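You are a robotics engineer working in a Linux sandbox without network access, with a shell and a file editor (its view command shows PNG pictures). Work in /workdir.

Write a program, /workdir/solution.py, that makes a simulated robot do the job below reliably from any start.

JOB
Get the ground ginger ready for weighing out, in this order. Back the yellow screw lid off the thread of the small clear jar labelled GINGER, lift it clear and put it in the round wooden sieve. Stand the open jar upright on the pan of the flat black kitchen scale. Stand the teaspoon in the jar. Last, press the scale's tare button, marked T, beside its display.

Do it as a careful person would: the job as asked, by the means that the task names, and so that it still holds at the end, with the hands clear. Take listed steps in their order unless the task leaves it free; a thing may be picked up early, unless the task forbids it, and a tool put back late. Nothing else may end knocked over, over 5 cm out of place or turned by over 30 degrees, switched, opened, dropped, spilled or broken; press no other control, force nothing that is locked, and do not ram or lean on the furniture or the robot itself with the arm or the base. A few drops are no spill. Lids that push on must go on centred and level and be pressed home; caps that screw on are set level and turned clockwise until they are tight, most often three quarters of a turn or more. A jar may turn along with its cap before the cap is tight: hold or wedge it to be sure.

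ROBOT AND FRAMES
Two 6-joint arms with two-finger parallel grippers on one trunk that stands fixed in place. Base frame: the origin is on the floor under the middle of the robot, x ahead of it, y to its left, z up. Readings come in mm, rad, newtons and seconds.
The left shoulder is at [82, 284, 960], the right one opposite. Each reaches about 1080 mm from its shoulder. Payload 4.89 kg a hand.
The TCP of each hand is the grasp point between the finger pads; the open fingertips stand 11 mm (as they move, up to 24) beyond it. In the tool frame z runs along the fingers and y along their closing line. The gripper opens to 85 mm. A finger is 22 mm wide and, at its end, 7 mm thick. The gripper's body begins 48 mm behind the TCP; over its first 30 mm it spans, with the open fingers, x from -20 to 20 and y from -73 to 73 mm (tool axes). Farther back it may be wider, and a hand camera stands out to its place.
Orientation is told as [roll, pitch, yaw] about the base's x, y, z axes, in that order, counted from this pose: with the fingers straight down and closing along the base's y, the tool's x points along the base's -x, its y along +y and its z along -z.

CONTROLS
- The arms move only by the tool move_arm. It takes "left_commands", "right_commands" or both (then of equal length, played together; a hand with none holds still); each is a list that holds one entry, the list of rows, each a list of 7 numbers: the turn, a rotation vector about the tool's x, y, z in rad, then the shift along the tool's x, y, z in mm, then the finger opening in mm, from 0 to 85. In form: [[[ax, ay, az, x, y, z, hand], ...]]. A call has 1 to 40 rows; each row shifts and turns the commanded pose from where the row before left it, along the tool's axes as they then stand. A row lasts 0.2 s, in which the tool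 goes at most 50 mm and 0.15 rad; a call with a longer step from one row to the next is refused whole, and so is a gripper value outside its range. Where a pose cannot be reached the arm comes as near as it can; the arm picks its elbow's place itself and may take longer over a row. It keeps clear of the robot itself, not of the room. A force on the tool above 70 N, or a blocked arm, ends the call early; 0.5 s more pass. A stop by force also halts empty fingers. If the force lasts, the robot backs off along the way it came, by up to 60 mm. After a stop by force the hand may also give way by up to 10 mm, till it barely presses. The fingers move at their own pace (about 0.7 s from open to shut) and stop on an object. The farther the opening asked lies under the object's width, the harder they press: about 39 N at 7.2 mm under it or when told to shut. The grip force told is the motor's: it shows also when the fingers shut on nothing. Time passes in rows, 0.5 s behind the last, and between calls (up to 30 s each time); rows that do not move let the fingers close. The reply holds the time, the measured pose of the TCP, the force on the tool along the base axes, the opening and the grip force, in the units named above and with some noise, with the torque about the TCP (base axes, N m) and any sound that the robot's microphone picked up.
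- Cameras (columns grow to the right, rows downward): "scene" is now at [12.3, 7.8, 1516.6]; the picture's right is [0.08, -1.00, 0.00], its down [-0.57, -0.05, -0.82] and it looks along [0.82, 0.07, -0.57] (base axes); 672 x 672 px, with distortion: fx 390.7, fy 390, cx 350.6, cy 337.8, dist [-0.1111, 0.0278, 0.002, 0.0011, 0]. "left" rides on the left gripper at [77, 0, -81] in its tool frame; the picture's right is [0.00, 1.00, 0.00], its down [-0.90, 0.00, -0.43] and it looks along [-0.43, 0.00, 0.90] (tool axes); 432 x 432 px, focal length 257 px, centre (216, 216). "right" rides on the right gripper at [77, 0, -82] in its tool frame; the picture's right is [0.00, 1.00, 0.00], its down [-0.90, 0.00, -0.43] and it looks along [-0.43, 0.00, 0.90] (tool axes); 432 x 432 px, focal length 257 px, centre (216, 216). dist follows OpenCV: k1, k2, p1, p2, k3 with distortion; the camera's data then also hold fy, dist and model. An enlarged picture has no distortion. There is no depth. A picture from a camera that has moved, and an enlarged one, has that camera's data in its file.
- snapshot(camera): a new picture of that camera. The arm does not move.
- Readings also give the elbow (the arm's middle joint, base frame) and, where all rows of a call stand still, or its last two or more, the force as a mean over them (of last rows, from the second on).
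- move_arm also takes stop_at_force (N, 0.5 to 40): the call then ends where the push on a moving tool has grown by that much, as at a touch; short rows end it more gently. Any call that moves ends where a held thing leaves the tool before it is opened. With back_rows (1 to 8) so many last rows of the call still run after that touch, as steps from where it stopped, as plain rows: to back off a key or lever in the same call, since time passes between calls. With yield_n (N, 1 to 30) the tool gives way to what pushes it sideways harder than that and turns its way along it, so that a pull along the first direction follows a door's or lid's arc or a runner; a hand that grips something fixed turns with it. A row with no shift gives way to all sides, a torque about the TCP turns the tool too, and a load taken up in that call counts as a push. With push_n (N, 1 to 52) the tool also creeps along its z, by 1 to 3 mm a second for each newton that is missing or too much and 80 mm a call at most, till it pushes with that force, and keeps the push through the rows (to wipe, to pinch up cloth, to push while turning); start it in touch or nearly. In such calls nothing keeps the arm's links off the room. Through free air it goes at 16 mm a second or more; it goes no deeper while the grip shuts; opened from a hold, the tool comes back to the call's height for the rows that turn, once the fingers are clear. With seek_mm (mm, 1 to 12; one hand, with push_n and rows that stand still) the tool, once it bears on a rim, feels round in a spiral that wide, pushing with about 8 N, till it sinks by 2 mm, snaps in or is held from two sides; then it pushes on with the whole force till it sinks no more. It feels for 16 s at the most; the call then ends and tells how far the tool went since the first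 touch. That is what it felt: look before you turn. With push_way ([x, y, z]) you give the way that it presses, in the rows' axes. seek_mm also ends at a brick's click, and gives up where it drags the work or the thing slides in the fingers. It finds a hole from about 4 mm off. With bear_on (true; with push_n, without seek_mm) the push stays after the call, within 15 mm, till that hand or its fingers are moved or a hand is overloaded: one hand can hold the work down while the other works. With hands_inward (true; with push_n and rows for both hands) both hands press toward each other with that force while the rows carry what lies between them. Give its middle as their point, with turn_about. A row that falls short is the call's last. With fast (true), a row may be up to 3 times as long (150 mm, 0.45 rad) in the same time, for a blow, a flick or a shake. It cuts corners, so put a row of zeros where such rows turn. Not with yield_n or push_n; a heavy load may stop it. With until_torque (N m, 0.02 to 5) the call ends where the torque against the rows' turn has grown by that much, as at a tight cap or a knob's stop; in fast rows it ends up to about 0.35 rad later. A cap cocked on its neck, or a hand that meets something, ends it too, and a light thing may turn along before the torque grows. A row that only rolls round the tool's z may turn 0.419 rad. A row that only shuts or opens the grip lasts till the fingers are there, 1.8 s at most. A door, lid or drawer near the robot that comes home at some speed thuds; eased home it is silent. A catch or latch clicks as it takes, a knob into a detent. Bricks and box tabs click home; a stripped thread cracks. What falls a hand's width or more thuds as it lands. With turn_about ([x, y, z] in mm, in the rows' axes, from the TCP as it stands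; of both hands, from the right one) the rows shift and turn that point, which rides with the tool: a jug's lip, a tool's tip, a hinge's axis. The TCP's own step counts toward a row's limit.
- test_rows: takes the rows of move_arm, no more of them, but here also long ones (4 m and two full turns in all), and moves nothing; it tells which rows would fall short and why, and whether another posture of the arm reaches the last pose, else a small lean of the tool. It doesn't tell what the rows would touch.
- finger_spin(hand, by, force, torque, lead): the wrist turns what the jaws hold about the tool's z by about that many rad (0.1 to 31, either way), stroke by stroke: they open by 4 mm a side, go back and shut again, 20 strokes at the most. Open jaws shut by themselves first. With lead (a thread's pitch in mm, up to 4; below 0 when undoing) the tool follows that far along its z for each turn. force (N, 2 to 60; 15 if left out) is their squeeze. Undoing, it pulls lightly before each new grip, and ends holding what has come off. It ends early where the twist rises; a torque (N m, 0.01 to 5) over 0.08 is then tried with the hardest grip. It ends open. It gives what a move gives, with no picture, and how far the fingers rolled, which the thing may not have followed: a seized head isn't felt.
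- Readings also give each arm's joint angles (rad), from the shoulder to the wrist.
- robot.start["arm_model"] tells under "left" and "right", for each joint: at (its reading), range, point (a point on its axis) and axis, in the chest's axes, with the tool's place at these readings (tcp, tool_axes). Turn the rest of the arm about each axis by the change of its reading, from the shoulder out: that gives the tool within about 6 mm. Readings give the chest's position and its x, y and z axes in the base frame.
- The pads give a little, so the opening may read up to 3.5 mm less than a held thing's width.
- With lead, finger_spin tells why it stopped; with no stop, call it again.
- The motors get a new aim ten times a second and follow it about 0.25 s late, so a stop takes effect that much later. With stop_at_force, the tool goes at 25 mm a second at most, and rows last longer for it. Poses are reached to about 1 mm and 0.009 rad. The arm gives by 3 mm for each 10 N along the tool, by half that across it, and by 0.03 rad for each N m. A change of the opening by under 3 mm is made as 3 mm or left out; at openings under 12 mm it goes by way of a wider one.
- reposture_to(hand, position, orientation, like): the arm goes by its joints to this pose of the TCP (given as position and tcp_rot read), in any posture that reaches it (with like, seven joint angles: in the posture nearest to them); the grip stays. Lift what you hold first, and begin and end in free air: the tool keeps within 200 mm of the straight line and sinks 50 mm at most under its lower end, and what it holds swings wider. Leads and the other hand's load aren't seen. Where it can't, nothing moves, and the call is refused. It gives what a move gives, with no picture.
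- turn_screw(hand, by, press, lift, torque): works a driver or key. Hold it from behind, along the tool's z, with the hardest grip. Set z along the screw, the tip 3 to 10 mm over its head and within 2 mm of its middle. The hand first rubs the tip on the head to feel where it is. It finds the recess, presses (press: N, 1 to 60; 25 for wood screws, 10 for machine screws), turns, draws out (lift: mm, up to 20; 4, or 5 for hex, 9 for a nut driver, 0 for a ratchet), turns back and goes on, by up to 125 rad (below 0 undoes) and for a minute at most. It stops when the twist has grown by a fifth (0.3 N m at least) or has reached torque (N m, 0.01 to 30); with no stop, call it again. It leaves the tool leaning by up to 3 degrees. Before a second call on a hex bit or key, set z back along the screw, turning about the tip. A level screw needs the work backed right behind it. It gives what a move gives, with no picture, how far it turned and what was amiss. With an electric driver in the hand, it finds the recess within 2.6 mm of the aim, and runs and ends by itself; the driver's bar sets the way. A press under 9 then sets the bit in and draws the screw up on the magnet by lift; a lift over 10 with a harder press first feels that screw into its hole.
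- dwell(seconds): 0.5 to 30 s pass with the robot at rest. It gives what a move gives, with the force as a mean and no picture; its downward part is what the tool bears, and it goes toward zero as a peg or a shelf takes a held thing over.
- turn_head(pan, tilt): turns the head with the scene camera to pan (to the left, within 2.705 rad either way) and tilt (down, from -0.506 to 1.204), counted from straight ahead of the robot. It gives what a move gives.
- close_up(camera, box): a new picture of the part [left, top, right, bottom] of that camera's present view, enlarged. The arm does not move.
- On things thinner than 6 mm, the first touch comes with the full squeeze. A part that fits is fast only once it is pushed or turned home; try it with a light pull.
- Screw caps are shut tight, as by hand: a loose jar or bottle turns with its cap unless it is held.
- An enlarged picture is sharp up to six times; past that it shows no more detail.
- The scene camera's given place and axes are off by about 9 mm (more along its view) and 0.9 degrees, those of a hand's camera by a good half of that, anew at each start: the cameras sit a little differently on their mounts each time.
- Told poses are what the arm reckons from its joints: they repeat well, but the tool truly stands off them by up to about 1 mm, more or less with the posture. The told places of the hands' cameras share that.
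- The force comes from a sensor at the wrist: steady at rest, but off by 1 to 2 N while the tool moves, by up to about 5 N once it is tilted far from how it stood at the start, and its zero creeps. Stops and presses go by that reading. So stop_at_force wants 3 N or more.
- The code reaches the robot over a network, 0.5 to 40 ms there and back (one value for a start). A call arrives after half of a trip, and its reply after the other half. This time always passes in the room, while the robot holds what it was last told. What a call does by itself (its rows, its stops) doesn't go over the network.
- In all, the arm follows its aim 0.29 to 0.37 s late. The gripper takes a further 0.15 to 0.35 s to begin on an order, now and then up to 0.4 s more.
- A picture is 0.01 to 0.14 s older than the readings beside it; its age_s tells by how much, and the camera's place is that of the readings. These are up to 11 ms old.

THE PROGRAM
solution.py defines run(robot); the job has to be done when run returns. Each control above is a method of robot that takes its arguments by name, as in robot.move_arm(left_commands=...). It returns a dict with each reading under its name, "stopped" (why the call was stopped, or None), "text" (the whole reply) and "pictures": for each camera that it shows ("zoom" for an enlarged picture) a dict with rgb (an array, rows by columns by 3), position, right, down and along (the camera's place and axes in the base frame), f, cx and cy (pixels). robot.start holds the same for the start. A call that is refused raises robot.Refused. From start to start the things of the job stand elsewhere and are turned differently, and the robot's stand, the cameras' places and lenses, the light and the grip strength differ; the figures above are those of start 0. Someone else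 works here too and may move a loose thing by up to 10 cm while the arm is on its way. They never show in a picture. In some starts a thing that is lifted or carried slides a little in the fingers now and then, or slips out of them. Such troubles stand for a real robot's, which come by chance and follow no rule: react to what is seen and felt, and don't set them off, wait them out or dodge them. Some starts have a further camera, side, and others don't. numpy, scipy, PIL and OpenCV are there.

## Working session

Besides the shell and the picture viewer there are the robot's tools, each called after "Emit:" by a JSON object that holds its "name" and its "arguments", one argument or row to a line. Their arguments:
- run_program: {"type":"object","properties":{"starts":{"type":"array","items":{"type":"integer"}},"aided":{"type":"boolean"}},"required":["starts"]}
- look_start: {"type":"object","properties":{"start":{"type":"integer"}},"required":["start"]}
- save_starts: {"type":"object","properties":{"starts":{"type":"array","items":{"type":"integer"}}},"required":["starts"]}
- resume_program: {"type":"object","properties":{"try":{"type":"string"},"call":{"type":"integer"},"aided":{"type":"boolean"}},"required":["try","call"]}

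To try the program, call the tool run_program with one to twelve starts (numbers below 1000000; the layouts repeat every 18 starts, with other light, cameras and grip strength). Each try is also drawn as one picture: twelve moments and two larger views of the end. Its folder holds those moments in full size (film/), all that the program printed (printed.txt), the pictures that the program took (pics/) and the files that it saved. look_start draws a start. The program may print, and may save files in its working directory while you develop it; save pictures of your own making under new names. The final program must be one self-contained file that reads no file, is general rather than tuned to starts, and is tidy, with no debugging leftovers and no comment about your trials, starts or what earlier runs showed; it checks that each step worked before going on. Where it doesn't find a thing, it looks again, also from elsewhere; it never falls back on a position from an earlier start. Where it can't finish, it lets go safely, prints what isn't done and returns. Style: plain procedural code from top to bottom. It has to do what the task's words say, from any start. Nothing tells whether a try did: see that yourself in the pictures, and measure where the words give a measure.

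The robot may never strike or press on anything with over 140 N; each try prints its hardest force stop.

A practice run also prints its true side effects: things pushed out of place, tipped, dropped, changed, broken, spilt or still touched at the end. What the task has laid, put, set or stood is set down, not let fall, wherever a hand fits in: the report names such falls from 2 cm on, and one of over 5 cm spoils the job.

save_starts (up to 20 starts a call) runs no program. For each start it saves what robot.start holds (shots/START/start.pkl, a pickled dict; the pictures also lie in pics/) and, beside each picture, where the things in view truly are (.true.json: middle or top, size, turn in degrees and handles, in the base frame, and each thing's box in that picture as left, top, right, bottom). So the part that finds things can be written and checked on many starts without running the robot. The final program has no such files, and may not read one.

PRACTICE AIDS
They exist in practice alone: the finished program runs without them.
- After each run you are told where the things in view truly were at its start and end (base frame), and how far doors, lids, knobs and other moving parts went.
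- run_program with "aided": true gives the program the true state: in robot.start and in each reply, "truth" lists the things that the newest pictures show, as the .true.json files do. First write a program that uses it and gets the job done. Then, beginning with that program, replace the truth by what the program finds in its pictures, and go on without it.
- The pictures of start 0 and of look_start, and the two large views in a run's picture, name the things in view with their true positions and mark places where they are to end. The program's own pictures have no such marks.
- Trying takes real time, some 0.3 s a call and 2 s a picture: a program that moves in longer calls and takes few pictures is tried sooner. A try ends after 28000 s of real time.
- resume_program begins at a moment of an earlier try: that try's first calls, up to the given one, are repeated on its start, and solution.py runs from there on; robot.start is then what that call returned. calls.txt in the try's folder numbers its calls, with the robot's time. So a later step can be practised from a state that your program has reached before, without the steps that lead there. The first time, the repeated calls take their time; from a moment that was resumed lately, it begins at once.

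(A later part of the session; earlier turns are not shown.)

```bash
cd /workdir; ls; ls runs | tail -20; cat dev/log.sh; dev/log.sh 013_start8 14 | head -150
```

```text
dev
pics
runs
shots
solution.py
src
start0
008_start8
009_start19
009_start20
009_start21
009_start23
009_start24
009_start25
009_start27
009_start28
009_start29
009_start30
009_start31
009_start32
010_start19
011_start19
012_start19
013_start23
013_start25
013_start30
013_start8
#!/bin/bash
# log.sh run from to
awk -v a=${2:-0} -v b=${3:-9999} '$1>=a && $1<=b' /workdir/runs/$1/debug.txt | sed -e 's/send<//; s/stopped in row \([0-9]*\) ([a-z]* hand): the force on the tool changed.*asked; the commanded pose now l*/TOUCH\1/; s/  */ /g; s/\[ /[/g' | cut -c1-200
 14 19.2 L move<survey [799.4 280.5 1159.5] F [0.5 0.3 -1.2] w 85.3 
 15 21.0 find lid left [850. 324.7 103. ] 0.71 1.00 true [850.0, 324.0, 996.0] tilt 0 err 0.7
 15 21.0 find sieve left [1024.4 302.4] 0.70 true [1026.0, 302.0, 931.0] tilt 0 err 1.6
 15 21.0 find scale left [750.7 -100. -0.2] 0.81 0.73 
 15 21.0 find spoon left [768.5 92.4 275.7] 0.78 0.68 true [768.0, 91.0, 907.0] tilt 0 err 1.4
 15 21.0 choose opening_headings<unscrew_lid none n 12 last -inf max -inf
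 16 21.0 R move<travel [520. -299.7 1198.9] F [-0.7 0.7 0.8] w 85.3 
 16 28.2 choose opening_headings<bring_jar_closer<unscrew_lid n 7 last 14 max 14
 17 28.2 L move<travel [850. 323.6 1098.5] F [0. 0.4 0.4] w 85.3 
 18 29.9 find lid left None 0.51 0.56 true [850.0, 324.0, 996.0] tilt 0
 19 29.9 L move<close_in [850.4 324.1 1098.4] F [-0.1 0.4 -0.6] w 85.3 
 20 30.9 find lid left None 0.53 0.57 true [850.0, 324.0, 996.0] tilt 0
 21 30.9 L move<travel [818.9 314.8 1131.7] F [1. 0.8 -0.2] w 85.3 
 22 32.4 find lid left [850. 324.8 103. ] 0.83 1.00 true [850.0, 324.0, 996.0] tilt 0 err 0.8
 22 32.4 choose opening_headings<unscrew_lid none n 12 last -inf max -inf
 22 32.4 choose opening_headings<bring_jar_closer<unscrew_lid n 7 last 14 max 14
 23 32.4 L move<travel [850.5 325. 1099.3] F [0. 0.1 0. ] w 85.3 
 24 34.4 find lid left None 0.54 0.57 true [850.0, 324.0, 996.0] tilt 0
 25 34.4 L move<close_in [850.4 324.6 1099.3] F [0.3 0.6 0.2] w 85.3 
 26 35.4 find lid left None 0.52 0.57 true [850.0, 324.0, 996.0] tilt 0
 27 35.4 L move<travel [819.2 315.7 1131.7] F [0.5 0.7 -0.5] w 85.3 
 28 36.9 find lid left [850.2 325. 103. ] 0.85 1.00 true [850.0, 324.0, 996.0] tilt 0 err 1.0
 28 36.9 choose opening_headings<unscrew_lid none n 12 last -inf max -inf
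 28 36.9 choose opening_headings<bring_jar_closer<unscrew_lid n 7 last 14 max 14
 29 36.9 L move<travel [850.1 324.8 1097.8] F [0. 0.1 0.2] w 85.3 
 30 38.9 find lid left None 0.53 0.58 true [850.0, 324.0, 996.0] tilt 0
 31 38.9 L move<close_in [850. 324.5 1098.9] F [-0.2 -0.2 0. ] w 85.3 
 32 39.8 find lid left None 0.53 0.57 true [850.0, 324.0, 996.0] tilt 0
 33 39.8 L move<travel [819.1 314.6 1132.6] F [0.3 0.8 -0.4] w 85.3 
 34 41.5 find lid left [850. 325. 103.] 0.83 1.00 true [850.0, 324.0, 996.0] tilt 0 err 1.0
 34 41.5 choose opening_headings<unscrew_lid none n 12 last -inf max -inf
 34 41.5 choose opening_headings<bring_jar_closer<unscrew_lid n 7 last 14 max 14
 35 41.5 L move<travel [850.1 324.9 1098.4] F [-0.2 0.1 0.1] w 85.3 
 36 43.2 find lid left None 0.50 0.56 true [850.0, 324.0, 996.0] tilt 0
 37 43.2 L move<close_in [850.3 325.3 1098. ] F [-0.1 -0.2 -0.2] w 85.3 
 38 44.1 find lid left None 0.53 0.56 true [850.0, 324.0, 996.0] tilt 0
 39 44.1 L move<travel [819.1 315.3 1131.3] F [0.1 0.5 -1.2] w 85.3 
 40 45.7 find lid left [850.1 324.8 103. ] 0.84 1.00 true [850.0, 324.0, 996.0] tilt 0 err 0.8
 40 45.7 choose opening_headings<unscrew_lid none n 12 last -inf max -inf
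 40 45.7 choose opening_headings<bring_jar_closer<unscrew_lid n 7 last 14 max 14
 41 45.7 L move<travel [850.1 324.6 1098.4] F [0.5 0.8 0.1] w 85.3 
 42 47.6 find lid left None 0.54 0.57 true [850.0, 324.0, 996.0] tilt 0
 43 47.6 L move<close_in [850. 324.8 1099.1] F [0.3 0.2 0.2] w 85.3 
 44 48.5 find lid left None 0.56 0.60 true [850.0, 324.0, 996.0] tilt 0
 45 48.5 L move<travel [819.7 314.9 1131.7] F [0.3 1.2 -0.3] w 85.3 
 46 50.0 find lid left [849.8 325.2 103. ] 0.83 1.00 true [850.0, 324.0, 996.0] tilt 0 err 1.2
 46 50.0 choose opening_headings<unscrew_lid none n 12 last -inf max -inf
 46 50.0 choose opening_headings<bring_jar_closer<unscrew_lid n 7 last 14 max 14
 47 50.0 L move<travel [849.5 325.7 1098.8] F [0.5 0.4 -0.4] w 85.3 
 48 51.9 find lid left None 0.54 0.57 true [850.0, 324.0, 996.0] tilt 0
 49 51.9 L move<close_in [849.4 325.7 1098.8] F [-0.3 -0.1 -0.3] w 85.3 
 50 52.9 find lid left None 0.54 0.59 true [850.0, 324.0, 996.0] tilt 0
 51 52.9 L move<travel [818.5 314.7 1132.6] F [-0.2 0. -0.3] w 85.3 
 52 54.5 find lid left [849.9 324.7 103. ] 0.82 1.00 true [850.0, 324.0, 996.0] tilt 0 err 0.7
 52 54.5 choose opening_headings<unscrew_lid none n 12 last -inf max -inf
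 52 54.5 choose opening_headings<bring_jar_closer<unscrew_lid n 7 last 14 max 14
 53 54.5 L move<travel [850.2 324.8 1098.8] F [0.6 -0.2 0.1] w 85.3 
 54 56.2 find lid left None 0.53 0.57 true [850.0, 324.0, 996.0] tilt 0
 55 56.2 L move<close_in [850.4 325.2 1098.4] F [-0.4 -0.1 0.4] w 85.3 
 56 57.2 find lid left None 0.52 0.56 true [850.0, 324.0, 996.0] tilt 0
 57 57.2 L move<travel [818.8 315.1 1131.5] F [-0.1 0.7 -1.1] w 85.3 
 58 58.7 find lid left [850.3 325. 103. ] 0.83 1.00 true [850.0, 324.0, 996.0] tilt 0 err 1.1
 58 58.7 choose opening_headings<unscrew_lid none n 12 last -inf max -inf
 58 58.7 choose opening_headings<bring_jar_closer<unscrew_lid n 7 last 14 max 14
 59 58.7 L move<travel [850.8 324.5 1098.5] F [0.2 0.6 -0.3] w 85.3 
 60 60.6 find lid left None 0.54 0.56 true [850.0, 324.0, 996.0] tilt 0
 61 60.6 L move<close_in [850.9 324.3 1099. ] F [0. 0.1 0.3] w 85.3 
 62 61.6 find lid left None 0.53 0.57 true [850.0, 324.0, 996.0] tilt 0
 63 61.6 L move<travel [820.2 314.9 1132. ] F [0.4 0.6 -1.2] w 85.3 
 64 63.1 find lid left [850.1 324.8 103. ] 0.83 1.00 true [850.0, 324.0, 996.0] tilt 0 err 0.8
 65 63.1 L move<travel [559.3 379.4 1198.4] F [0.6 0.1 -0.1] w 85.3 
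```

```bash
cd /workdir; cat src/a_head.py src/b_view.py
```

```text
"""Open the ginger jar, lay its lid in the sieve, stand the jar on the scale, stand the teaspoon in it, and tare.

The right hand holds and carries the jar and presses the button; the left hand handles the lid and the spoon.
Everything is found with the two hand cameras. Lengths are in mm, angles in degrees unless they are joint angles.
"""
import cv2
import numpy as np
from scipy import ndimage
from scipy.optimize import least_squares, minimize
from scipy.spatial import cKDTree
from scipy.spatial.transform import Rotation

# Sizes of the things; heights count from what they stand on.
JAR_RADIUS, JAR_HEIGHT, GINGER_DEPTH = 35.5, 100, 40
LID_RADIUS, LID_HEIGHT, LID_TOP = 34.7, 14, 103
SIEVE_RADIUS, SIEVE_HEIGHT, SIEVE_FLOOR = 88, 62, 16
SCALE_HALF, SCALE_HEIGHT = (110, 85), 18
PAN, DISPLAY, BUTTON = (18, 0), (-86, 0), (-86, -55)  # on the scale: towards its back, to its left
SPOON_TIP, SPOON_PINCH, SPOON_NECK = 70, -13, 5  # along the spoon from its middle, towards the bowl
FAN_FOOT, FAN_REACH = 100, 145

# The arms.
SHOULDER = dict(left=np.array([60.0, 420.0, 960.0]), right=np.array([60.0, -420.0, 960.0]))
UPPER_ARM, FOREARM, WRIST_ASIDE, WRIST_LINK, WRIST_TO_TCP = 425, 392, 134, 100, 242
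FINGER_HALF, FINGER_BALLS = 11, 12
CAMERA_PLACE, CAMERA_ALONG = np.array([77.0, 0.0, -81.0]), np.array([-0.43, 0.0, 0.9])  # in the tool frame
WRIST_UP = [0.1, 0.1, 0.0, 1.7, -0.5, -1.57, 0.0]  # a posture that keeps the right wrist above a level tool
PARKED = np.array([300.0, 700.0, 1300.0]), np.diag([-1.0, 1.0, -1.0])
STROKE = 60

AREA = (500, 1220, -450, 800)  # the part of the room that is searched: x from, to, y from, to
UP = np.array([0.0, 0.0, 1.0])
DOWN = np.diag([-1.0, 1.0, -1.0])

now = {}  # the latest readings
world = {}  # what has been found so far
loads = {}  # for a hand that holds something, balls that cover it (tool frame)
opening = {}  # the opening that each hand was last told
camera_fix = {}  # each hand camera's shift and turn on its mount


class Failed(Exception):
    """A step cannot be finished."""


class Slipped(Failed):
    """A held thing has left the fingers."""


def at(xy, height):
    """The point at this height above the counter."""
    return np.array([xy[0], xy[1], world['counter'] + height])


def way(heading):
    return np.array([np.cos(np.radians(heading)), np.sin(np.radians(heading)), 0.0])


def bearing(step):
    return np.degrees(np.arctan2(step[1], step[0]))


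def apart(a, b):
    return np.hypot(a[0] - b[0], a[1] - b[1])


def placed(thing, local):
    """Points given along and across a thing (x, y, heading), in the base frame's x and y."""
    return thing[:2] + np.asarray(local, float) @ np.array([way(thing[2])[:2], way(thing[2] + 90)[:2]])


def lifted(xy, height):
    """Many points at these heights above the counter."""
    z = np.broadcast_to(world['counter'] + np.asarray(height, float), xy.shape[:-1])
    return np.concatenate([xy, z[..., None]], axis=-1)


def lattice(xs, ys):
    return np.stack(np.meshgrid(xs, ys, indexing='ij'), axis=-1).astype(float)


def cells(step):
    return lattice(np.arange(AREA[0], AREA[1], step), np.arange(AREA[2], AREA[3], step))


def circle(count):
    angles = np.arange(count) * 2 * np.pi / count
    return np.column_stack([np.cos(angles), np.sin(angles)])


def ramp(value, low, high):
    return np.clip((value - low) / (high - low), 0, 1).astype(np.float32)


def fingertip(width):
    """How far the fingertips stand beyond the TCP."""
    return np.interp(width, [30, 70, 85], [23.5, 15, 11])


# ---------------------------------------------------------------- pictures

def corrected(view, fix):
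    return view['place'] + view['axes'] @ fix[:3], view['axes'] @ cv2.Rodrigues(fix[3:])[0]


def project(view, points):
    place, axes = corrected(view, camera_fix[view['hand']])
    seen = (points - place) @ axes
    return seen[..., :2] / np.maximum(seen[..., 2:], 1e-3) * view['f'] + view['centre']


def on_plane(view, pixels, z, fix):
    place, axes = corrected(view, fix)
    rays = np.column_stack([(pixels - view['centre']) / view['f'], np.ones(len(pixels))]) @ axes.T
    return place + rays * (z - place[2]) / rays[:, 2:]


def sample(view, image, points):
    """The image's values at a two-dimensional array of points, and which of them are in sight."""
    pixels = np.clip(project(view, points), -9, 9999).astype(np.float32)
    values = cv2.remap(image, pixels, None, cv2.INTER_LINEAR, borderMode=cv2.BORDER_REPLICATE)
    return values, cv2.remap(view['mask'], pixels, None, cv2.INTER_NEAREST) > 0


def mask_out(view, points):
    pixels = np.clip(project(view, points), -9999, 9999).astype(np.int32)
    cv2.fillConvexPoly(view['mask'], cv2.convexHull(pixels), 0)


def corners(xs, ys, zs):
    return np.array([[x, y, z] for x in xs for y in ys for z in zs], float)


def make_view(hand, picture, position, axes, width):
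    """A picture with its camera, the hand's own fingers masked, and its colours counted from the counter's."""
    rgb = np.ascontiguousarray(picture['rgb'])
    view = dict(hand=hand, rgb=rgb, mask=np.ones(rgb.shape[:2], np.uint8), f=picture['f'],
                place=np.array(picture['position'], float), centre=np.array([picture['cx'], picture['cy']]) - 0.5,
                axes=np.column_stack([picture['right'], picture['down'], picture['along']]))
    tip, half = fingertip(width) + 3, width / 2
    mask_out(view, position + corners([-20, 20], [-60, 60], [-80, -51]) @ axes.T)
    for side in (-1, 1):
        pad = corners([-14, 14], [side * (half - 3), side * (half + 12)], [tip - 42, tip])
        link = np.vstack([corners([-16, 16], [side * (half - 2), side * (half + 24)], [tip - 42]),
                          corners([-20, 20], [side * 15, side * 80], [-78])])
        mask_out(view, position + pad @ axes.T)
        mask_out(view, position + link @ axes.T)
    red, green, blue = cv2.split(np.log(cv2.GaussianBlur(rgb.astype(np.float32), (0, 0), 0.8) + 5))
    colours = np.dstack([green - red, green - blue, green])
    values, ok = sample(view, colours, lifted(cells(6)[16:100], 0))
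    values = values[ok]
    wood = world.setdefault(hand + ' wood', np.median(values, axis=0))
    for radius in (0.12, 0.08, 0.06, 0.06):
        alike = np.linalg.norm((values - wood) * [1, 0.5, 0.1], axis=1) < radius
        if alike.sum() > 50:
            wood = np.median(values[alike], axis=0)
    green, warm, light = cv2.split(colours - wood)
    sheen = 1.5 * np.maximum(light - 0.3, 0)
    glare = ramp(rgb[..., 0], 230.0, 248.0) * ramp(rgb[..., 1], 180.0, 205.0) * ramp(warm, -0.3, -0.2)
    view.update(
        yellow=np.maximum(ramp(warm + sheen, 0.3, 0.7), glare) * ramp(green, -0.3, -0.2) * ramp(green, 0.35, 0.2) * ramp(light, -0.3, 0),
        ginger=ramp(warm, 0.1, 0.3) * ramp(green, -0.25, -0.15) * ramp(green, 0.35, 0.2),
        beech=ramp(warm - green, 0.04, 0.22) * ramp(warm, 0.6, 0.4) * ramp(green, -0.25, -0.17),
        black=ramp(green - warm, 0.05, 0.3), blue=ramp(green - warm, 0.5, 0.7) * ramp(green, 0.2, 0.3),
        steel=ramp(green, 0.01, 0.11), shine=ramp(green, 0.01, 0.11) * np.maximum(ramp(light, -0.5, -0.2), ramp(warm, -0.17, -0.1)), light=light,
        clutter=ramp(cv2.GaussianBlur(np.hypot(green, warm / 2), (0, 0), 1.0), 0.03, 0.07))
    return view


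def match_grain(first, second, flats, points):
    """Pixel pairs that show the same bit of the counter's grain in two views."""
    patch, reach = 14, 12
    (grain_a, ok_a), (grain_b, ok_b) = flats
    pairs = []
    for r, c in np.argwhere((ok_a & ok_b)[::20, ::20]) * 20:
        wide = patch + reach
        fit = cv2.matchTemplate(grain_b[r - wide:r + wide + 1, c - wide:c + wide + 1],
                                grain_a[r - patch:r + patch + 1, c - patch:c + patch + 1], cv2.TM_CCOEFF_NORMED)
        i, j = np.unravel_index(fit.argmax(), fit.shape)
        if fit[i, j] > 0.7 and 0 < min(i, j) and max(i, j) < 2 * reach:
            di, dj = ((a - c) / (2 * (a + c - 2 * b) - 1e-9) for a, b, c in (fit[i - 1:i + 2, j], fit[i, j - 1:j + 2]))
            step = (i + di - reach) * (points[1, 0] - points[0, 0]) + (j + dj - reach) * (points[0, 1] - points[0, 0])
            pairs.append((points[r, c], points[r, c] + step))
    pairs = np.reshape(pairs, (-1, 2, 3))
    return first, project(first, pairs[:, 0]), second, project(second, pairs[:, 1])


def calibrate(views):
    """Find how the cameras sit on the hands, and the counter's height, by making the views of its grain agree."""
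    points = lifted(cells(1.5), 0)
    flats = []
    for view in views:
        grey, ok = sample(view, view['rgb'].mean(axis=2, dtype=np.float32), points)
        rays = points - view['place']
        ok &= np.linalg.norm(rays, axis=2) < -2 * rays[..., 2]
        ok = ndimage.minimum_filter(ok, 41)
        ok[:27] = ok[-27:] = ok[:, :27] = ok[:, -27:] = False
        flats.append((cv2.GaussianBlur(grey, (0, 0), 1.2) - cv2.GaussianBlur(grey, (0, 0), 5), ok))
    matches = [match_grain(views[i], views[j], (flats[i], flats[j]), points) for i in range(len(views)) for j in range(i)]
    if sum(len(match[1]) for match in matches) < 100:
        raise Failed('the counter is not seen well enough to set up the cameras')
    spread = np.array([3, 3, 5, 0.006, 0.006, 0.006])

    def gaps(x):
        fix, z = dict(left=x[:6] * spread, right=x[6:12] * spread), world['counter'] + x[12]
        return np.vstack([on_plane(a, pa, z, fix[a['hand']]) - on_plane(b, pb, z, fix[b['hand']])
                          for a, pa, b, pb in matches])[:, :2]

    x = np.zeros(13)
    for tolerance in (10, 5, 2.5, 1.5, 1, 1):
        weight = 1 / (1 + (np.linalg.norm(gaps(x), axis=1, keepdims=True) / tolerance) ** 2)
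        x = least_squares(lambda x: np.r_[(gaps(x) * weight).ravel() / 3, x[:12]], x, max_nfev=3).x
    camera_fix.update(left=x[:6] * spread, right=x[6:12] * spread)
    world['counter'] += x[12]
```

```bash
cd /workdir; cat src/c_find.py
```

```text
# ---------------------------------------------------------------- finding things

def climb(score, start, steps):
    """The best place near the start, and its score."""
    simplex = np.vstack([start, start + np.diag(steps)])
    best = minimize(lambda x: -score(x), start, method='Nelder-Mead',
                    options=dict(initial_simplex=simplex, xatol=0.1, fatol=1e-3))
    return best.x, -best.fun


def pooled(parts):
    """The mean of (values, in sight) pairs along their last axis; it counts less where little is in sight."""
    total = sum((values * ok).sum(axis=-1) for values, ok in parts)
    count = sum(ok.sum(axis=-1) for _, ok in parts)
    return total / np.maximum(count, 0.7 * parts[0][1].shape[-1])


def outline(views, colour, centres, radius, bottom, top, gap):
    """How much more of a colour lies just inside than just outside the outlines of upright cylinders."""
    out = circle(48)
    parts = []
    for view in views:
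        height = np.where((view['place'][:2] - centres) @ out.T > radius, bottom, top)
        inner, ok = sample(view, view[colour], lifted(centres[:, None] + (radius - gap) * out, height))
        outer, also = sample(view, view[colour], lifted(centres[:, None] + (radius + gap) * out, height))
        parts.append((inner - outer, ok & also))
    return pooled(parts)


def filling(views, colour, centres, radius, height):
    """How much of a colour lies in level discs."""
    disc = np.vstack([circle(12) * radius, circle(6) * radius / 2])
    return pooled([sample(view, view[colour], lifted(centres[:, None] + disc, height)) for view in views])


def candidates(near, step):
    centres = cells(step).reshape(-1, 2)
    return centres if near is None else centres[np.hypot(*(centres - near[:2]).T) < 150]


def find_round(views, near, colour, radius, height, tops, gaps):
    """The best fit of an upright cylinder of a colour, out of the heights given for its top."""
    centres = candidates(near, 8)
    found = []
    for top in tops:
        def edge(centres, gap):
            return outline(views, colour, centres, radius, top - height, top, gap)

        start = centres[(filling(views, colour, centres, 0.75 * radius, top) + edge(centres, 7)).argmax()]
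        xy, fit = climb(lambda xy: np.mean([edge(xy[None], gap) for gap in gaps]), start, [3, 3])
        found.append((fit, filling(views, colour, xy[None], 0.75 * radius, top)[0], np.r_[xy, top]))
    return max(found, key=lambda item: item[0])


def find_lid(views, near=None):
    """The lid's middle and the height of its top: on the jar or, once it is off, lying somewhere."""
    tops = [LID_TOP] + ([LID_HEIGHT, LID_HEIGHT + SIEVE_FLOOR] if 'jar' in world else [])
    fit, fill, lid = find_round(views, near, 'yellow', LID_RADIUS, LID_HEIGHT, tops, (1, 3))
    world['score'] = fit, fill
    return lid if fit > 0.38 and fill > 0.7 else None


def find_jar(views, near=None):
    """The open jar's middle, by the ginger in it, and the height of what it stands on."""
    fit, fill, jar = find_round(views, near, 'ginger', JAR_RADIUS - 3, GINGER_DEPTH - 3, [GINGER_DEPTH + SCALE_HEIGHT / 2], (3, 6))
    base = floor_under(jar)
    fit, fill, jar = find_round(views, jar, 'ginger', JAR_RADIUS - 3, GINGER_DEPTH - 3, [GINGER_DEPTH + base], (3, 6))
    world['score'] = fit, fill
    return np.r_[jar[:2], base] if fit > 0.3 and fill > 0.5 else None


def find_sieve(views, near=None):
    def score(centres, gap):
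        return outline(views, 'beech', centres, SIEVE_RADIUS, 0, SIEVE_HEIGHT, gap)

    centres = candidates(near, 6)
    xy, edge = climb(lambda c: score(c[None], 3)[0], centres[score(centres, 5).argmax()], [3, 3])
    world['score'] = edge,
    return xy if edge > 0.2 else None


def find_fan(views):
    centres = candidates(None, 10)
    score = outline(views, 'blue', centres, FAN_FOOT, 0, 10, 12) + filling(views, 'blue', centres, 70, 15)
    world['score'] = score.max(),
    return centres[score.argmax()] if score.max() > 0.8 else None


def flat_map(views, colour, height, step):
    """The mean of a colour on a level grid over the counter, and where any view shows it."""
    parts = [sample(view, view[colour], lifted(cells(step), height)) for view in views]
    count = sum(ok.astype(np.float32) for _, ok in parts)
    return sum(values * ok for values, ok in parts) / np.maximum(count, 1), count > 0


def find_shape(views, colour, inside, heights, outside, near):
    """The best places (x, y, heading) for a flat shape: its colour is at its inside points and not at its outside points."""
    step = 3
    flat, seen = flat_map(views, colour, np.mean(heights), step)
    flat[~seen] = 0.4
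    allowed = True if near is None else np.linalg.norm(cells(step) - near[:2], axis=2) < 150
    size = int(np.linalg.norm(outside, axis=1).max() / step) + 2
    rough = []
    for heading in range(0, 360, 4):
        kernel = np.zeros((2 * size + 1,) * 2, np.float32)
        for points, sign in ((inside, 1), (outside, -1)):
            spots = np.rint(placed(np.array([0, 0, heading]), points) / step).astype(int) + size
            np.add.at(kernel, tuple(spots.T), sign / len(points))
        fit = cv2.filter2D(flat, -1, kernel) * allowed
        i, j = np.unravel_index(fit.argmax(), fit.shape)
        rough.append((fit[i, j], AREA[0] + i * step, AREA[2] + j * step, heading))

    def score(thing):
        return share(views, colour, thing, inside, heights) + share(views, colour, thing, outside, np.mean(heights), False) - 1

    return [climb(score, np.array(start[1:], float), [2, 2, 2]) for start in sorted(rough)[-6:]]


def share(views, colour, thing, points, heights, present=True):
    """How much of a colour is present at (or absent from) points on a thing."""
    parts = [sample(view, view[colour], lifted(placed(thing, points), heights)[None]) for view in views]
    return pooled([(values if present else 1 - values, ok) for values, ok in parts])[0]


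def rectangle(half_x, half_y):
    """Points along a rectangle's sides, short of its corners."""
    along = np.linspace(-0.8, 0.8, 20)
    return np.vstack([lattice(along * half_x, [-half_y, half_y]).reshape(-1, 2),
                      lattice([-half_x, half_x], along * half_y).reshape(-1, 2)])


def find_scale(views, near=None):
    """The scale's middle and the heading from its display to its back."""
    inside, outside = (np.vstack([rectangle(*np.add(SCALE_HALF, side * gap)) for gap in (1, 3, 6, 10)]) for side in (-1, 1))
    scale, fit = max(find_shape(views, 'black', inside, SCALE_HEIGHT - 6, outside, near), key=lambda item: item[1])
    turned = scale + [0, 0, 180]
    front, back = (filling(views, 'light', placed(option, DISPLAY)[None], 11, SCALE_HEIGHT)[0] for option in (scale, turned))
    world['score'] = fit, abs(front - back)
    if near is not None:
        front, back = (way(option[2]) @ way(near[2]) for option in (scale, turned))
    if fit < 0.45 or abs(front - back) < 0.2:
        return None
    return scale if front > back else turned


def floor_under(xy):
    """The height of what a thing at this place stands on: the scale or the counter."""
    local = placed(np.array([0, 0, -world['scale'][2]]), xy[..., :2] - world['scale'][:2])
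    return SCALE_HEIGHT * np.all(np.abs(local) < SCALE_HALF, axis=-1)


def spoon_outline():
    """Points on the spoon's handle, in its bowl, left and right of its handle, and round its ends."""
    along = np.arange(-66, 22, 3)
    handle, left, right = (lattice(along, across).reshape(-1, 2) for across in ([-2, 2], [9], [-9]))
    bowl = np.vstack([circle(24) * [17, 10], circle(12) * [8, 5]]) + [49, 0]
    ends = np.vstack([circle(36)[-15:] * [26, 20] + [49, 0], circle(36)[:16] * [26, 20] + [49, 0],
                      lattice([-75, -78], [-3, 0, 3]).reshape(-1, 2)])
    return handle, bowl, left, right, ends


def find_spoon(views, near=None):
    """The spoon's middle and the heading from its handle to its bowl: against the wood, or else against something dark."""
    handle, bowl, left, right, ends = spoon_outline()
    rise = np.interp(handle[:, 0], [-45, 20], [1.5, 13])
    for colour, base in (('steel', 0), ('shine', 0), ('shine', SCALE_HEIGHT)):
        found = []
        for spoon, fit in find_shape(views, colour, np.vstack([handle, bowl]), base + np.r_[rise, np.full(len(bowl), 8)],
                                     np.vstack([left, right, ends]), near):
            beside = min(share(views, colour, spoon, side, base + 7, False) for side in (left, right))
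            weakest = min(share(views, colour, spoon, handle, base + rise) + beside,
                          share(views, colour, spoon, bowl, base + 8) + share(views, colour, spoon, ends, base + 8, False)) - 1
            found.append((fit, weakest, spoon))
        fit, weakest, spoon = max(found, key=lambda item: item[0] + item[1])
        world['score'] = fit, weakest
        if fit > 0.5 and weakest > 0.35 and base == floor_under(spoon):
            return spoon
    return None


FINDERS = dict(lid=find_lid, jar=find_jar, sieve=find_sieve, scale=find_scale, spoon=find_spoon)


def map_clutter(views):
    """Note where the counter is bare, and the space that the other things on it may take up."""
    step = 8
    xy = cells(step)
    solid = []
    for height in range(0, 130, step):
        parts = [sample(view, view['clutter'], lifted(xy, height)) for view in views]
        through = sum(ok & (values < 0.3) for values, ok in parts)
        solid.append(through < np.maximum(1, sum(ok for _, ok in parts) // 2 - 1))
    solid = np.logical_and.accumulate(solid)
    counter = xy[..., 0] > xy[np.argmax(solid[0].mean(axis=1) < 0.7), 0, 0] + step
    known = obstacles('fan').query(lifted(xy, 0), distance_upper_bound=40)[0] < 22
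    known |= np.linalg.norm(xy - world['sieve'], axis=2) < SIEVE_RADIUS
    standing = ndimage.binary_opening(solid[2] & counter & ~known, np.ones((2, 2)))
    solid &= ndimage.binary_dilation(standing, iterations=2) & counter & ~known
    skin = solid & ~ndimage.binary_erosion(solid, border_value=1)
    skin[-1] = solid[-1]
    world['clutter'] = np.vstack([lifted(xy[layer], level * step) for level, layer in enumerate(skin)])
    world['edge'] = xy[counter][:, 0].min()
    world['bare'] = xy[ndimage.distance_transform_edt(counter & ~solid[0]) * step > 50]


def display_points():
    return lifted(placed(world['scale'], DISPLAY + lattice(np.arange(-8, 8, 0.5), np.arange(-25, 25, 0.5))), SCALE_HEIGHT)


def writing_width(view):
    """How wide the writing on the scale's display is."""
    light, ok = sample(view, view['light'], display_points())
    ink = np.flatnonzero((light < np.percentile(light, [4, 80]).mean()).mean(axis=0) > 0.15)
    return (ink[-1] - ink[0]) / 2 if ok.all() and len(ink) else np.inf


def likeness(before, after, points):
    """How alike two views are at these points: 1 where nothing has changed."""
    x = np.corrcoef(*(sample(view, view['light'], points)[0].ravel() for view in (before, after)))[0, 1]
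    world['score'] = x,
    return x
```

```bash
cd /workdir; cat src/e_plan.py src/f_move.py
```

```text
# ---------------------------------------------------------------- planning

def tool(heading, pitch, roll=0):
    """The tool's axes: fingers down, tipped forward along the heading, then rolled (180 puts the camera on top)."""
    tipped = Rotation.from_euler('ZY', [heading, -pitch], degrees=True).as_matrix()
    return tipped @ DOWN @ Rotation.from_euler('z', roll, degrees=True).as_matrix()


def pose(hand):
    axes = Rotation.from_euler('xyz', now[hand + '_tcp_rot']).as_matrix() @ DOWN
    return np.array(now[hand + '_position'], float), axes


def backed(goal, distance):
    return goal[0] - goal[1][:, 2] * distance, goal[1]


def raised(goal, height):
    return goal[0] + UP * height, goal[1]


def outward(hand, xy):
    """The heading from the arm's shoulder to a place."""
    return bearing(np.asarray(xy[:2]) - SHOULDER[hand][:2])


def hand_balls(width):
    """Balls (x, y, z, radius, in the tool frame) that cover the hand: first the fingers, then camera and body."""
    tip, half = fingertip(width), width / 2
    finger = np.array([[-5, half + 4, tip - 6, 6], [5, half + 4, tip - 6, 6], [0, half + 6, tip - 22, 11],
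                       [0, half + 11, tip - 42, 15], [0, 40 + 0.42 * half, -52, 20], [0, 40 + 0.35 * half, -80, 22]])
    body = [[0, -22, -74, 24], [0, 22, -74, 24], [74, 0, -107, 22], [90, 0, -107, 22], [50, 0, -115, 18],
            [-44, 0, -100, 17], [-44, 0, -118, 17], *([0, 0, z, 40] for z in (-135, -170, -205, -240, -270))]
    return np.vstack([finger, finger * [1, -1, 1, 1], body])


def arm_shape(hand, positions, frames):
    """For each pose: whether the arm reaches it with ease, its last joint's angle, and balls that cover its links.

    The left arm works with its first wrist joint behind the tool, the right arm with that joint ahead of it or above.
    """
    side = 1 if hand == 'left' else -1
    along = frames[:, :, 2]
    wrist = positions - WRIST_TO_TCP * along
    span = wrist - SHOULDER[hand]
    turn = np.arctan2(span[:, 1], span[:, 0]) + side * np.arcsin(np.minimum(WRIST_ASIDE / np.hypot(*span[:, :2].T), 1))
    across = np.column_stack([-np.sin(turn), np.cos(turn), 0 * turn])
    link = side * np.cross(along, across)
    bend = np.linalg.norm(link, axis=1)
    link /= np.maximum(bend, 1e-6)[:, None]
    roll = np.degrees(np.arctan2(np.sum(link * frames[:, :, 1], axis=1), -np.sum(link * frames[:, :, 0], axis=1)))
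    knuckle = wrist - WRIST_LINK * link
    forearm_end = knuckle + side * WRIST_ASIDE * across
    span = forearm_end - SHOULDER[hand]
    length = np.linalg.norm(span, axis=1, keepdims=True)
    ahead = (length ** 2 + UPPER_ARM ** 2 - FOREARM ** 2) / (2 * length)
    aloft = np.sqrt(np.maximum(UPPER_ARM ** 2 - ahead ** 2, 0))
    elbow = SHOULDER[hand] + (ahead * span + aloft * np.cross(span, across)) / length
    folded = np.sum(link * (elbow - forearm_end), axis=1) > 0.88 * FOREARM
    easy = (300 < length[:, 0]) & (length[:, 0] < UPPER_ARM + FOREARM - 10) & (bend > 0.4) & (np.abs(roll) < 171) & ~folded
    balls = [forearm_end + share * (elbow - forearm_end) for share in np.linspace(0, 1, 9)]
    balls += [knuckle + side * aside * across for aside in (0, 45, 90, 160)] + [(knuckle + wrist) / 2, knuckle - 25 * link]
    return easy, roll, np.stack(balls, axis=1)


def body_balls(hand, positions, frames, width, load):
    """Whether all the poses are reached, and the middles and radii of balls on the load, hand and arm in each."""
    easy, _, links = arm_shape(hand, positions, frames)
    balls = hand_balls(width) if load is None else np.vstack([load, hand_balls(width)])
    middles = positions[:, None] + np.einsum('nij,kj->nki', frames, balls[:, :3])
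    return easy.all(), np.concatenate([middles, links], axis=1), np.r_[balls[:, 3], np.full(links.shape[1], 44)]


def line(hand, start, goal, step, turn):
    """Poses along a straight move; the tool rolls the long way round where the short way would cross its joint's stop."""
    change = start[1].T @ goal[1]
    normal = np.cross(UP, change[:, 2])
    swing = normal / max(np.linalg.norm(normal), 1e-9) * np.arctan2(np.linalg.norm(normal), change[2, 2])
    rest = Rotation.from_rotvec(-swing).as_matrix() @ change
    short = np.arctan2(rest[1, 0], rest[0, 0])
    for twist in (short, short - np.copysign(2 * np.pi, short)):
        count = max(np.linalg.norm(goal[0] - start[0]) / step, np.hypot(np.linalg.norm(swing), twist) / turn, 1)
        shares = np.linspace(0, 1, int(np.ceil(count)) + 1)[:, None]
        positions = start[0] + shares * (goal[0] - start[0])
        frames = start[1] @ (Rotation.from_rotvec(shares * swing) * Rotation.from_rotvec(shares * twist * UP)).as_matrix()
        if np.abs(np.diff(arm_shape(hand, positions, frames)[1])).max() < 180:
            break
    return positions, frames


def column(xy, top):
    return np.vstack([lifted(xy, height) for height in np.linspace(0, top, int(top / 8) + 2)])


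def obstacles(*skip):
    """A search tree of points on all that stands on the counter, but for the things named."""
    shapes = dict(
        lid=lambda lid: column(lid[:2] + np.vstack([circle(24) * JAR_RADIUS, circle(8) * 18]), lid[2]),
        jar=lambda jar: column(jar[:2] + circle(24) * JAR_RADIUS, jar[2] + JAR_HEIGHT),
        sieve=lambda sieve: column(sieve + np.vstack([circle(60) * SIEVE_RADIUS, circle(60) * (SIEVE_RADIUS - 4)]), SIEVE_HEIGHT),
        scale=lambda scale: column(placed(scale, lattice(np.linspace(-1, 1, 23), np.linspace(-1, 1, 18)).reshape(-1, 2) * SCALE_HALF), SCALE_HEIGHT),
        spoon=lambda spoon: column(placed(spoon, np.vstack(spoon_outline()[:2])), 12),
        fan=lambda fan: column(fan + circle(60) * FAN_REACH, 450), clutter=lambda points: points)
    return cKDTree(np.vstack([shape(world[name]) for name, shape in shapes.items() if name in world and name not in skip]))


def clearance(hand, poses, room, width=None, load=None, other=None):
    """The least gap to the room and to the other arm along straight moves through these poses."""
    lines = [line(hand, start, goal, 12, 0.15) for start, goal in zip(poses, poses[1:])]
    positions, frames = (np.concatenate(part) for part in zip(*lines))
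    load = loads.get(hand) if load is None else load
    reached, middles, radii = body_balls(hand, positions, frames, width or now[hand + '_width'], load)
    if not reached:
        return -np.inf
    body = FINGER_BALLS + (0 if load is None else len(load))
    gaps = [room.query(middles, distance_upper_bound=80)[0] - radii, middles[:, body:, 2] - radii[body:] - world['counter']]
    partner = 'right' if hand == 'left' else 'left'
    position, axes = other or pose(partner)
    _, theirs, their_radii = body_balls(partner, position[None], axes[None], 85, None)
    start = 0 if other is None and partner not in loads else FINGER_BALLS
    gaps.append(np.linalg.norm(middles[:, :, None] - theirs[0, start:], axis=3) - radii[:, None] - their_radii[start:])
    return min(gap.min() for gap in gaps)


def choose(options, gap, wanted=12, least=0):
    """The first option with the gap wanted, else the roomiest one, else None."""
    best, widest = None, least
    for option in options:
        width = gap(option)
        if width >= wanted:
            return option
        if width > widest + (0 if best is None else 1):
            best, widest = option, width
    return best


# ---------------------------------------------------------------- moving and looking

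def send(robot, hand, rows, **options):
    """Play the rows; True if they were stopped early."""
    for first in range(0, len(rows), 40):
        width = now[hand + '_width']
        now.update(robot.move_arm(**{hand + '_commands': [rows[first:first + 40]]}, **options))
        if hand in loads and now[hand + '_width'] < width - 4:
            del loads[hand]
            raise Slipped(f'the {hand} hand lost what it held')
        if now['stopped']:
            return True
    return False


def grip(robot, hand, width):
    """Open or shut the fingers and tell where they stopped."""
    loads.pop(hand, None)
    if opening[hand] != width:
        opening[hand] = width
        send(robot, hand, [[0, 0, 0, 0, 0, 0, width]])
    return now[hand + '_width']


def hold(hand, points, radius):
    """Note that the hand now carries something that balls round these points cover."""
    position, axes = pose(hand)
    loads[hand] = np.column_stack([(points - position) @ axes, np.full(len(points), radius)])


def move(robot, hand, goal, step=40, touch=None):
    """Go straight to a pose. With touch, stop where the force has grown by that much, and tell whether it did."""
    positions, frames = line(hand, pose(hand), goal, step, 0.135)
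    turns = Rotation.from_matrix(frames[:-1].transpose(0, 2, 1) @ frames[1:]).as_rotvec()
    shifts = np.einsum('nij,ni->nj', frames[:-1], np.diff(positions, axis=0))
    rows = np.column_stack([turns, shifts, np.full(len(turns), opening[hand])]).tolist()
    if touch:
        return send(robot, hand, rows, stop_at_force=touch)
    if send(robot, hand, rows) or np.linalg.norm(pose(hand)[0] - goal[0]) > 10:
        raise Failed(f'the {hand} hand was held up on its way')
    return False


def travel(robot, hand, goal, step=40):
    """Go to a pose through free air: straight, or over the things in between."""
    start, room = pose(hand), obstacles()
    routes = [[start, goal]]
    for height in (150, 200, 250, 300):
        first, last = (raised(end, max(world['counter'] + height - end[0][2], 0)) for end in (start, goal))
        middle = at((start[0] + goal[0]) / 2, height)
        middle -= way(outward(hand, middle)) * max(apart(middle, SHOULDER[hand]) - 650, 0)
        routes += [[start, first, last, goal], [start, (middle, start[1]), (middle, goal[1]), goal]]
    route = choose(routes, lambda route: clearance(hand, route, room), wanted=25, least=-15)
    if route is None:
        raise Failed(f'no free way for the {hand} hand')
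    for end in route[1:]:
        if np.linalg.norm(end[0] - pose(hand)[0]) > 2 or np.abs(end[1] - pose(hand)[1]).max() > 0.02:
            move(robot, hand, end, step)


def rest(robot, hand):
    """Take the hand up and back, out of the other one's way."""
    goal = (at((560, 380), 300), tool(20, 25, 180)) if hand == 'left' else (at((520, -300), 300), tool(10, 60, 180))
    travel(robot, hand, goal)


def look(robot, hand):
    now.update(robot.snapshot(camera=hand))
    position, axes = pose(hand)
    view = make_view(hand, now['pictures'][hand], position, axes, now[hand + '_width'])
    if hand in loads:
        cover = loads[hand][:, None, :3] + corners([-1, 1], [-1, 1], [-1, 1]) * loads[hand][:, None, 3:]
        mask_out(view, position + cover.reshape(-1, 3) @ axes.T)
    return view


def look_down_at(robot, target, distance=300, other=None):
    """Bring the left camera over a point and take a picture."""
    options = []
    for pitch in (25, 40, 55, 70):
        for turn in (25, -25, 50, -50):
            axes = tool(outward('left', target) + turn, pitch, 180)
            options.append((target - axes @ (CAMERA_PLACE + distance * CAMERA_ALONG), axes))
    rolls = arm_shape('left', *map(np.array, zip(pose('left'), *options)))[1]
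    options = [options[i] for i in np.argsort(np.abs(rolls[1:] - rolls[0]) > 180, kind='stable')]
    room = obstacles()
    goal = choose(options, lambda goal: clearance('left', [goal, goal], room, other=other), wanted=40)
    if goal is not None:
        travel(robot, 'left', goal)
    return look(robot, 'left')


def search(robot, name, last=None):
    """Find a thing afresh: look where it was last, and then from other places over the counter."""
    last = world.get(name) if last is None else last
    spots = [(640, 150), (850, 300), (800, -50), (620, 380), (950, 100), (600, -100), (540, 150)]
    for spot in spots if last is None else [last] + spots:
        found = FINDERS[name]([look_down_at(robot, at(spot, 0), 340)])
        if found is not None:
            world[name] = found
            return
    raise Failed(f'the {name} is not to be seen')


def close_in(robot, hand, name, goal, stages, watcher=None):
    """Bring the hand along its fingers to a pose at a thing, looking at every stage.

    Gives the pose as corrected by the last look. Where the thing is no longer in its place, the hand backs out,
    the thing is found again and None is given.
    """
    planned = world[name]
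    travel(robot, hand, backed(goal, stages[0]))
    for stage in stages:
        shift = np.r_[world[name][:2] - planned[:2], 0]
        bumped = stage != stages[0] and move(robot, hand, backed((goal[0] + shift, goal[1]), stage), touch=10)
        seen = FINDERS[name]([look(robot, watcher or hand)], world[name])
        if bumped or seen is None or differ(seen, world[name]):
            move(robot, hand, backed(pose(hand), stages[0] - stage), 20)
            seen = FINDERS[name]([look(robot, watcher or hand)], world[name])
            if seen is None:
                search(robot, name)
            else:
                world[name] = seen
            return None
        world[name] = seen
    return goal[0] + np.r_[world[name][:2] - planned[:2], 0], goal[1]


def differ(a, b):
    """Whether two sightings are too far apart to be of a thing that has stayed put."""
    return apart(a, b) > 7 or np.any(np.abs((a[2:] - b[2:] + 180) % 360 - 180) > 7)


def set_down(robot, hand, goal, spare=20):
    """Lower what is held along a straight line to a pose, and on by the spare depth till it rests."""
    if not move(robot, hand, goal, 4, touch=5) and not move(robot, hand, raised(goal, -spare), 3, touch=5):
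        raise Failed(f'the {hand} hand feels nothing under what it holds')
```

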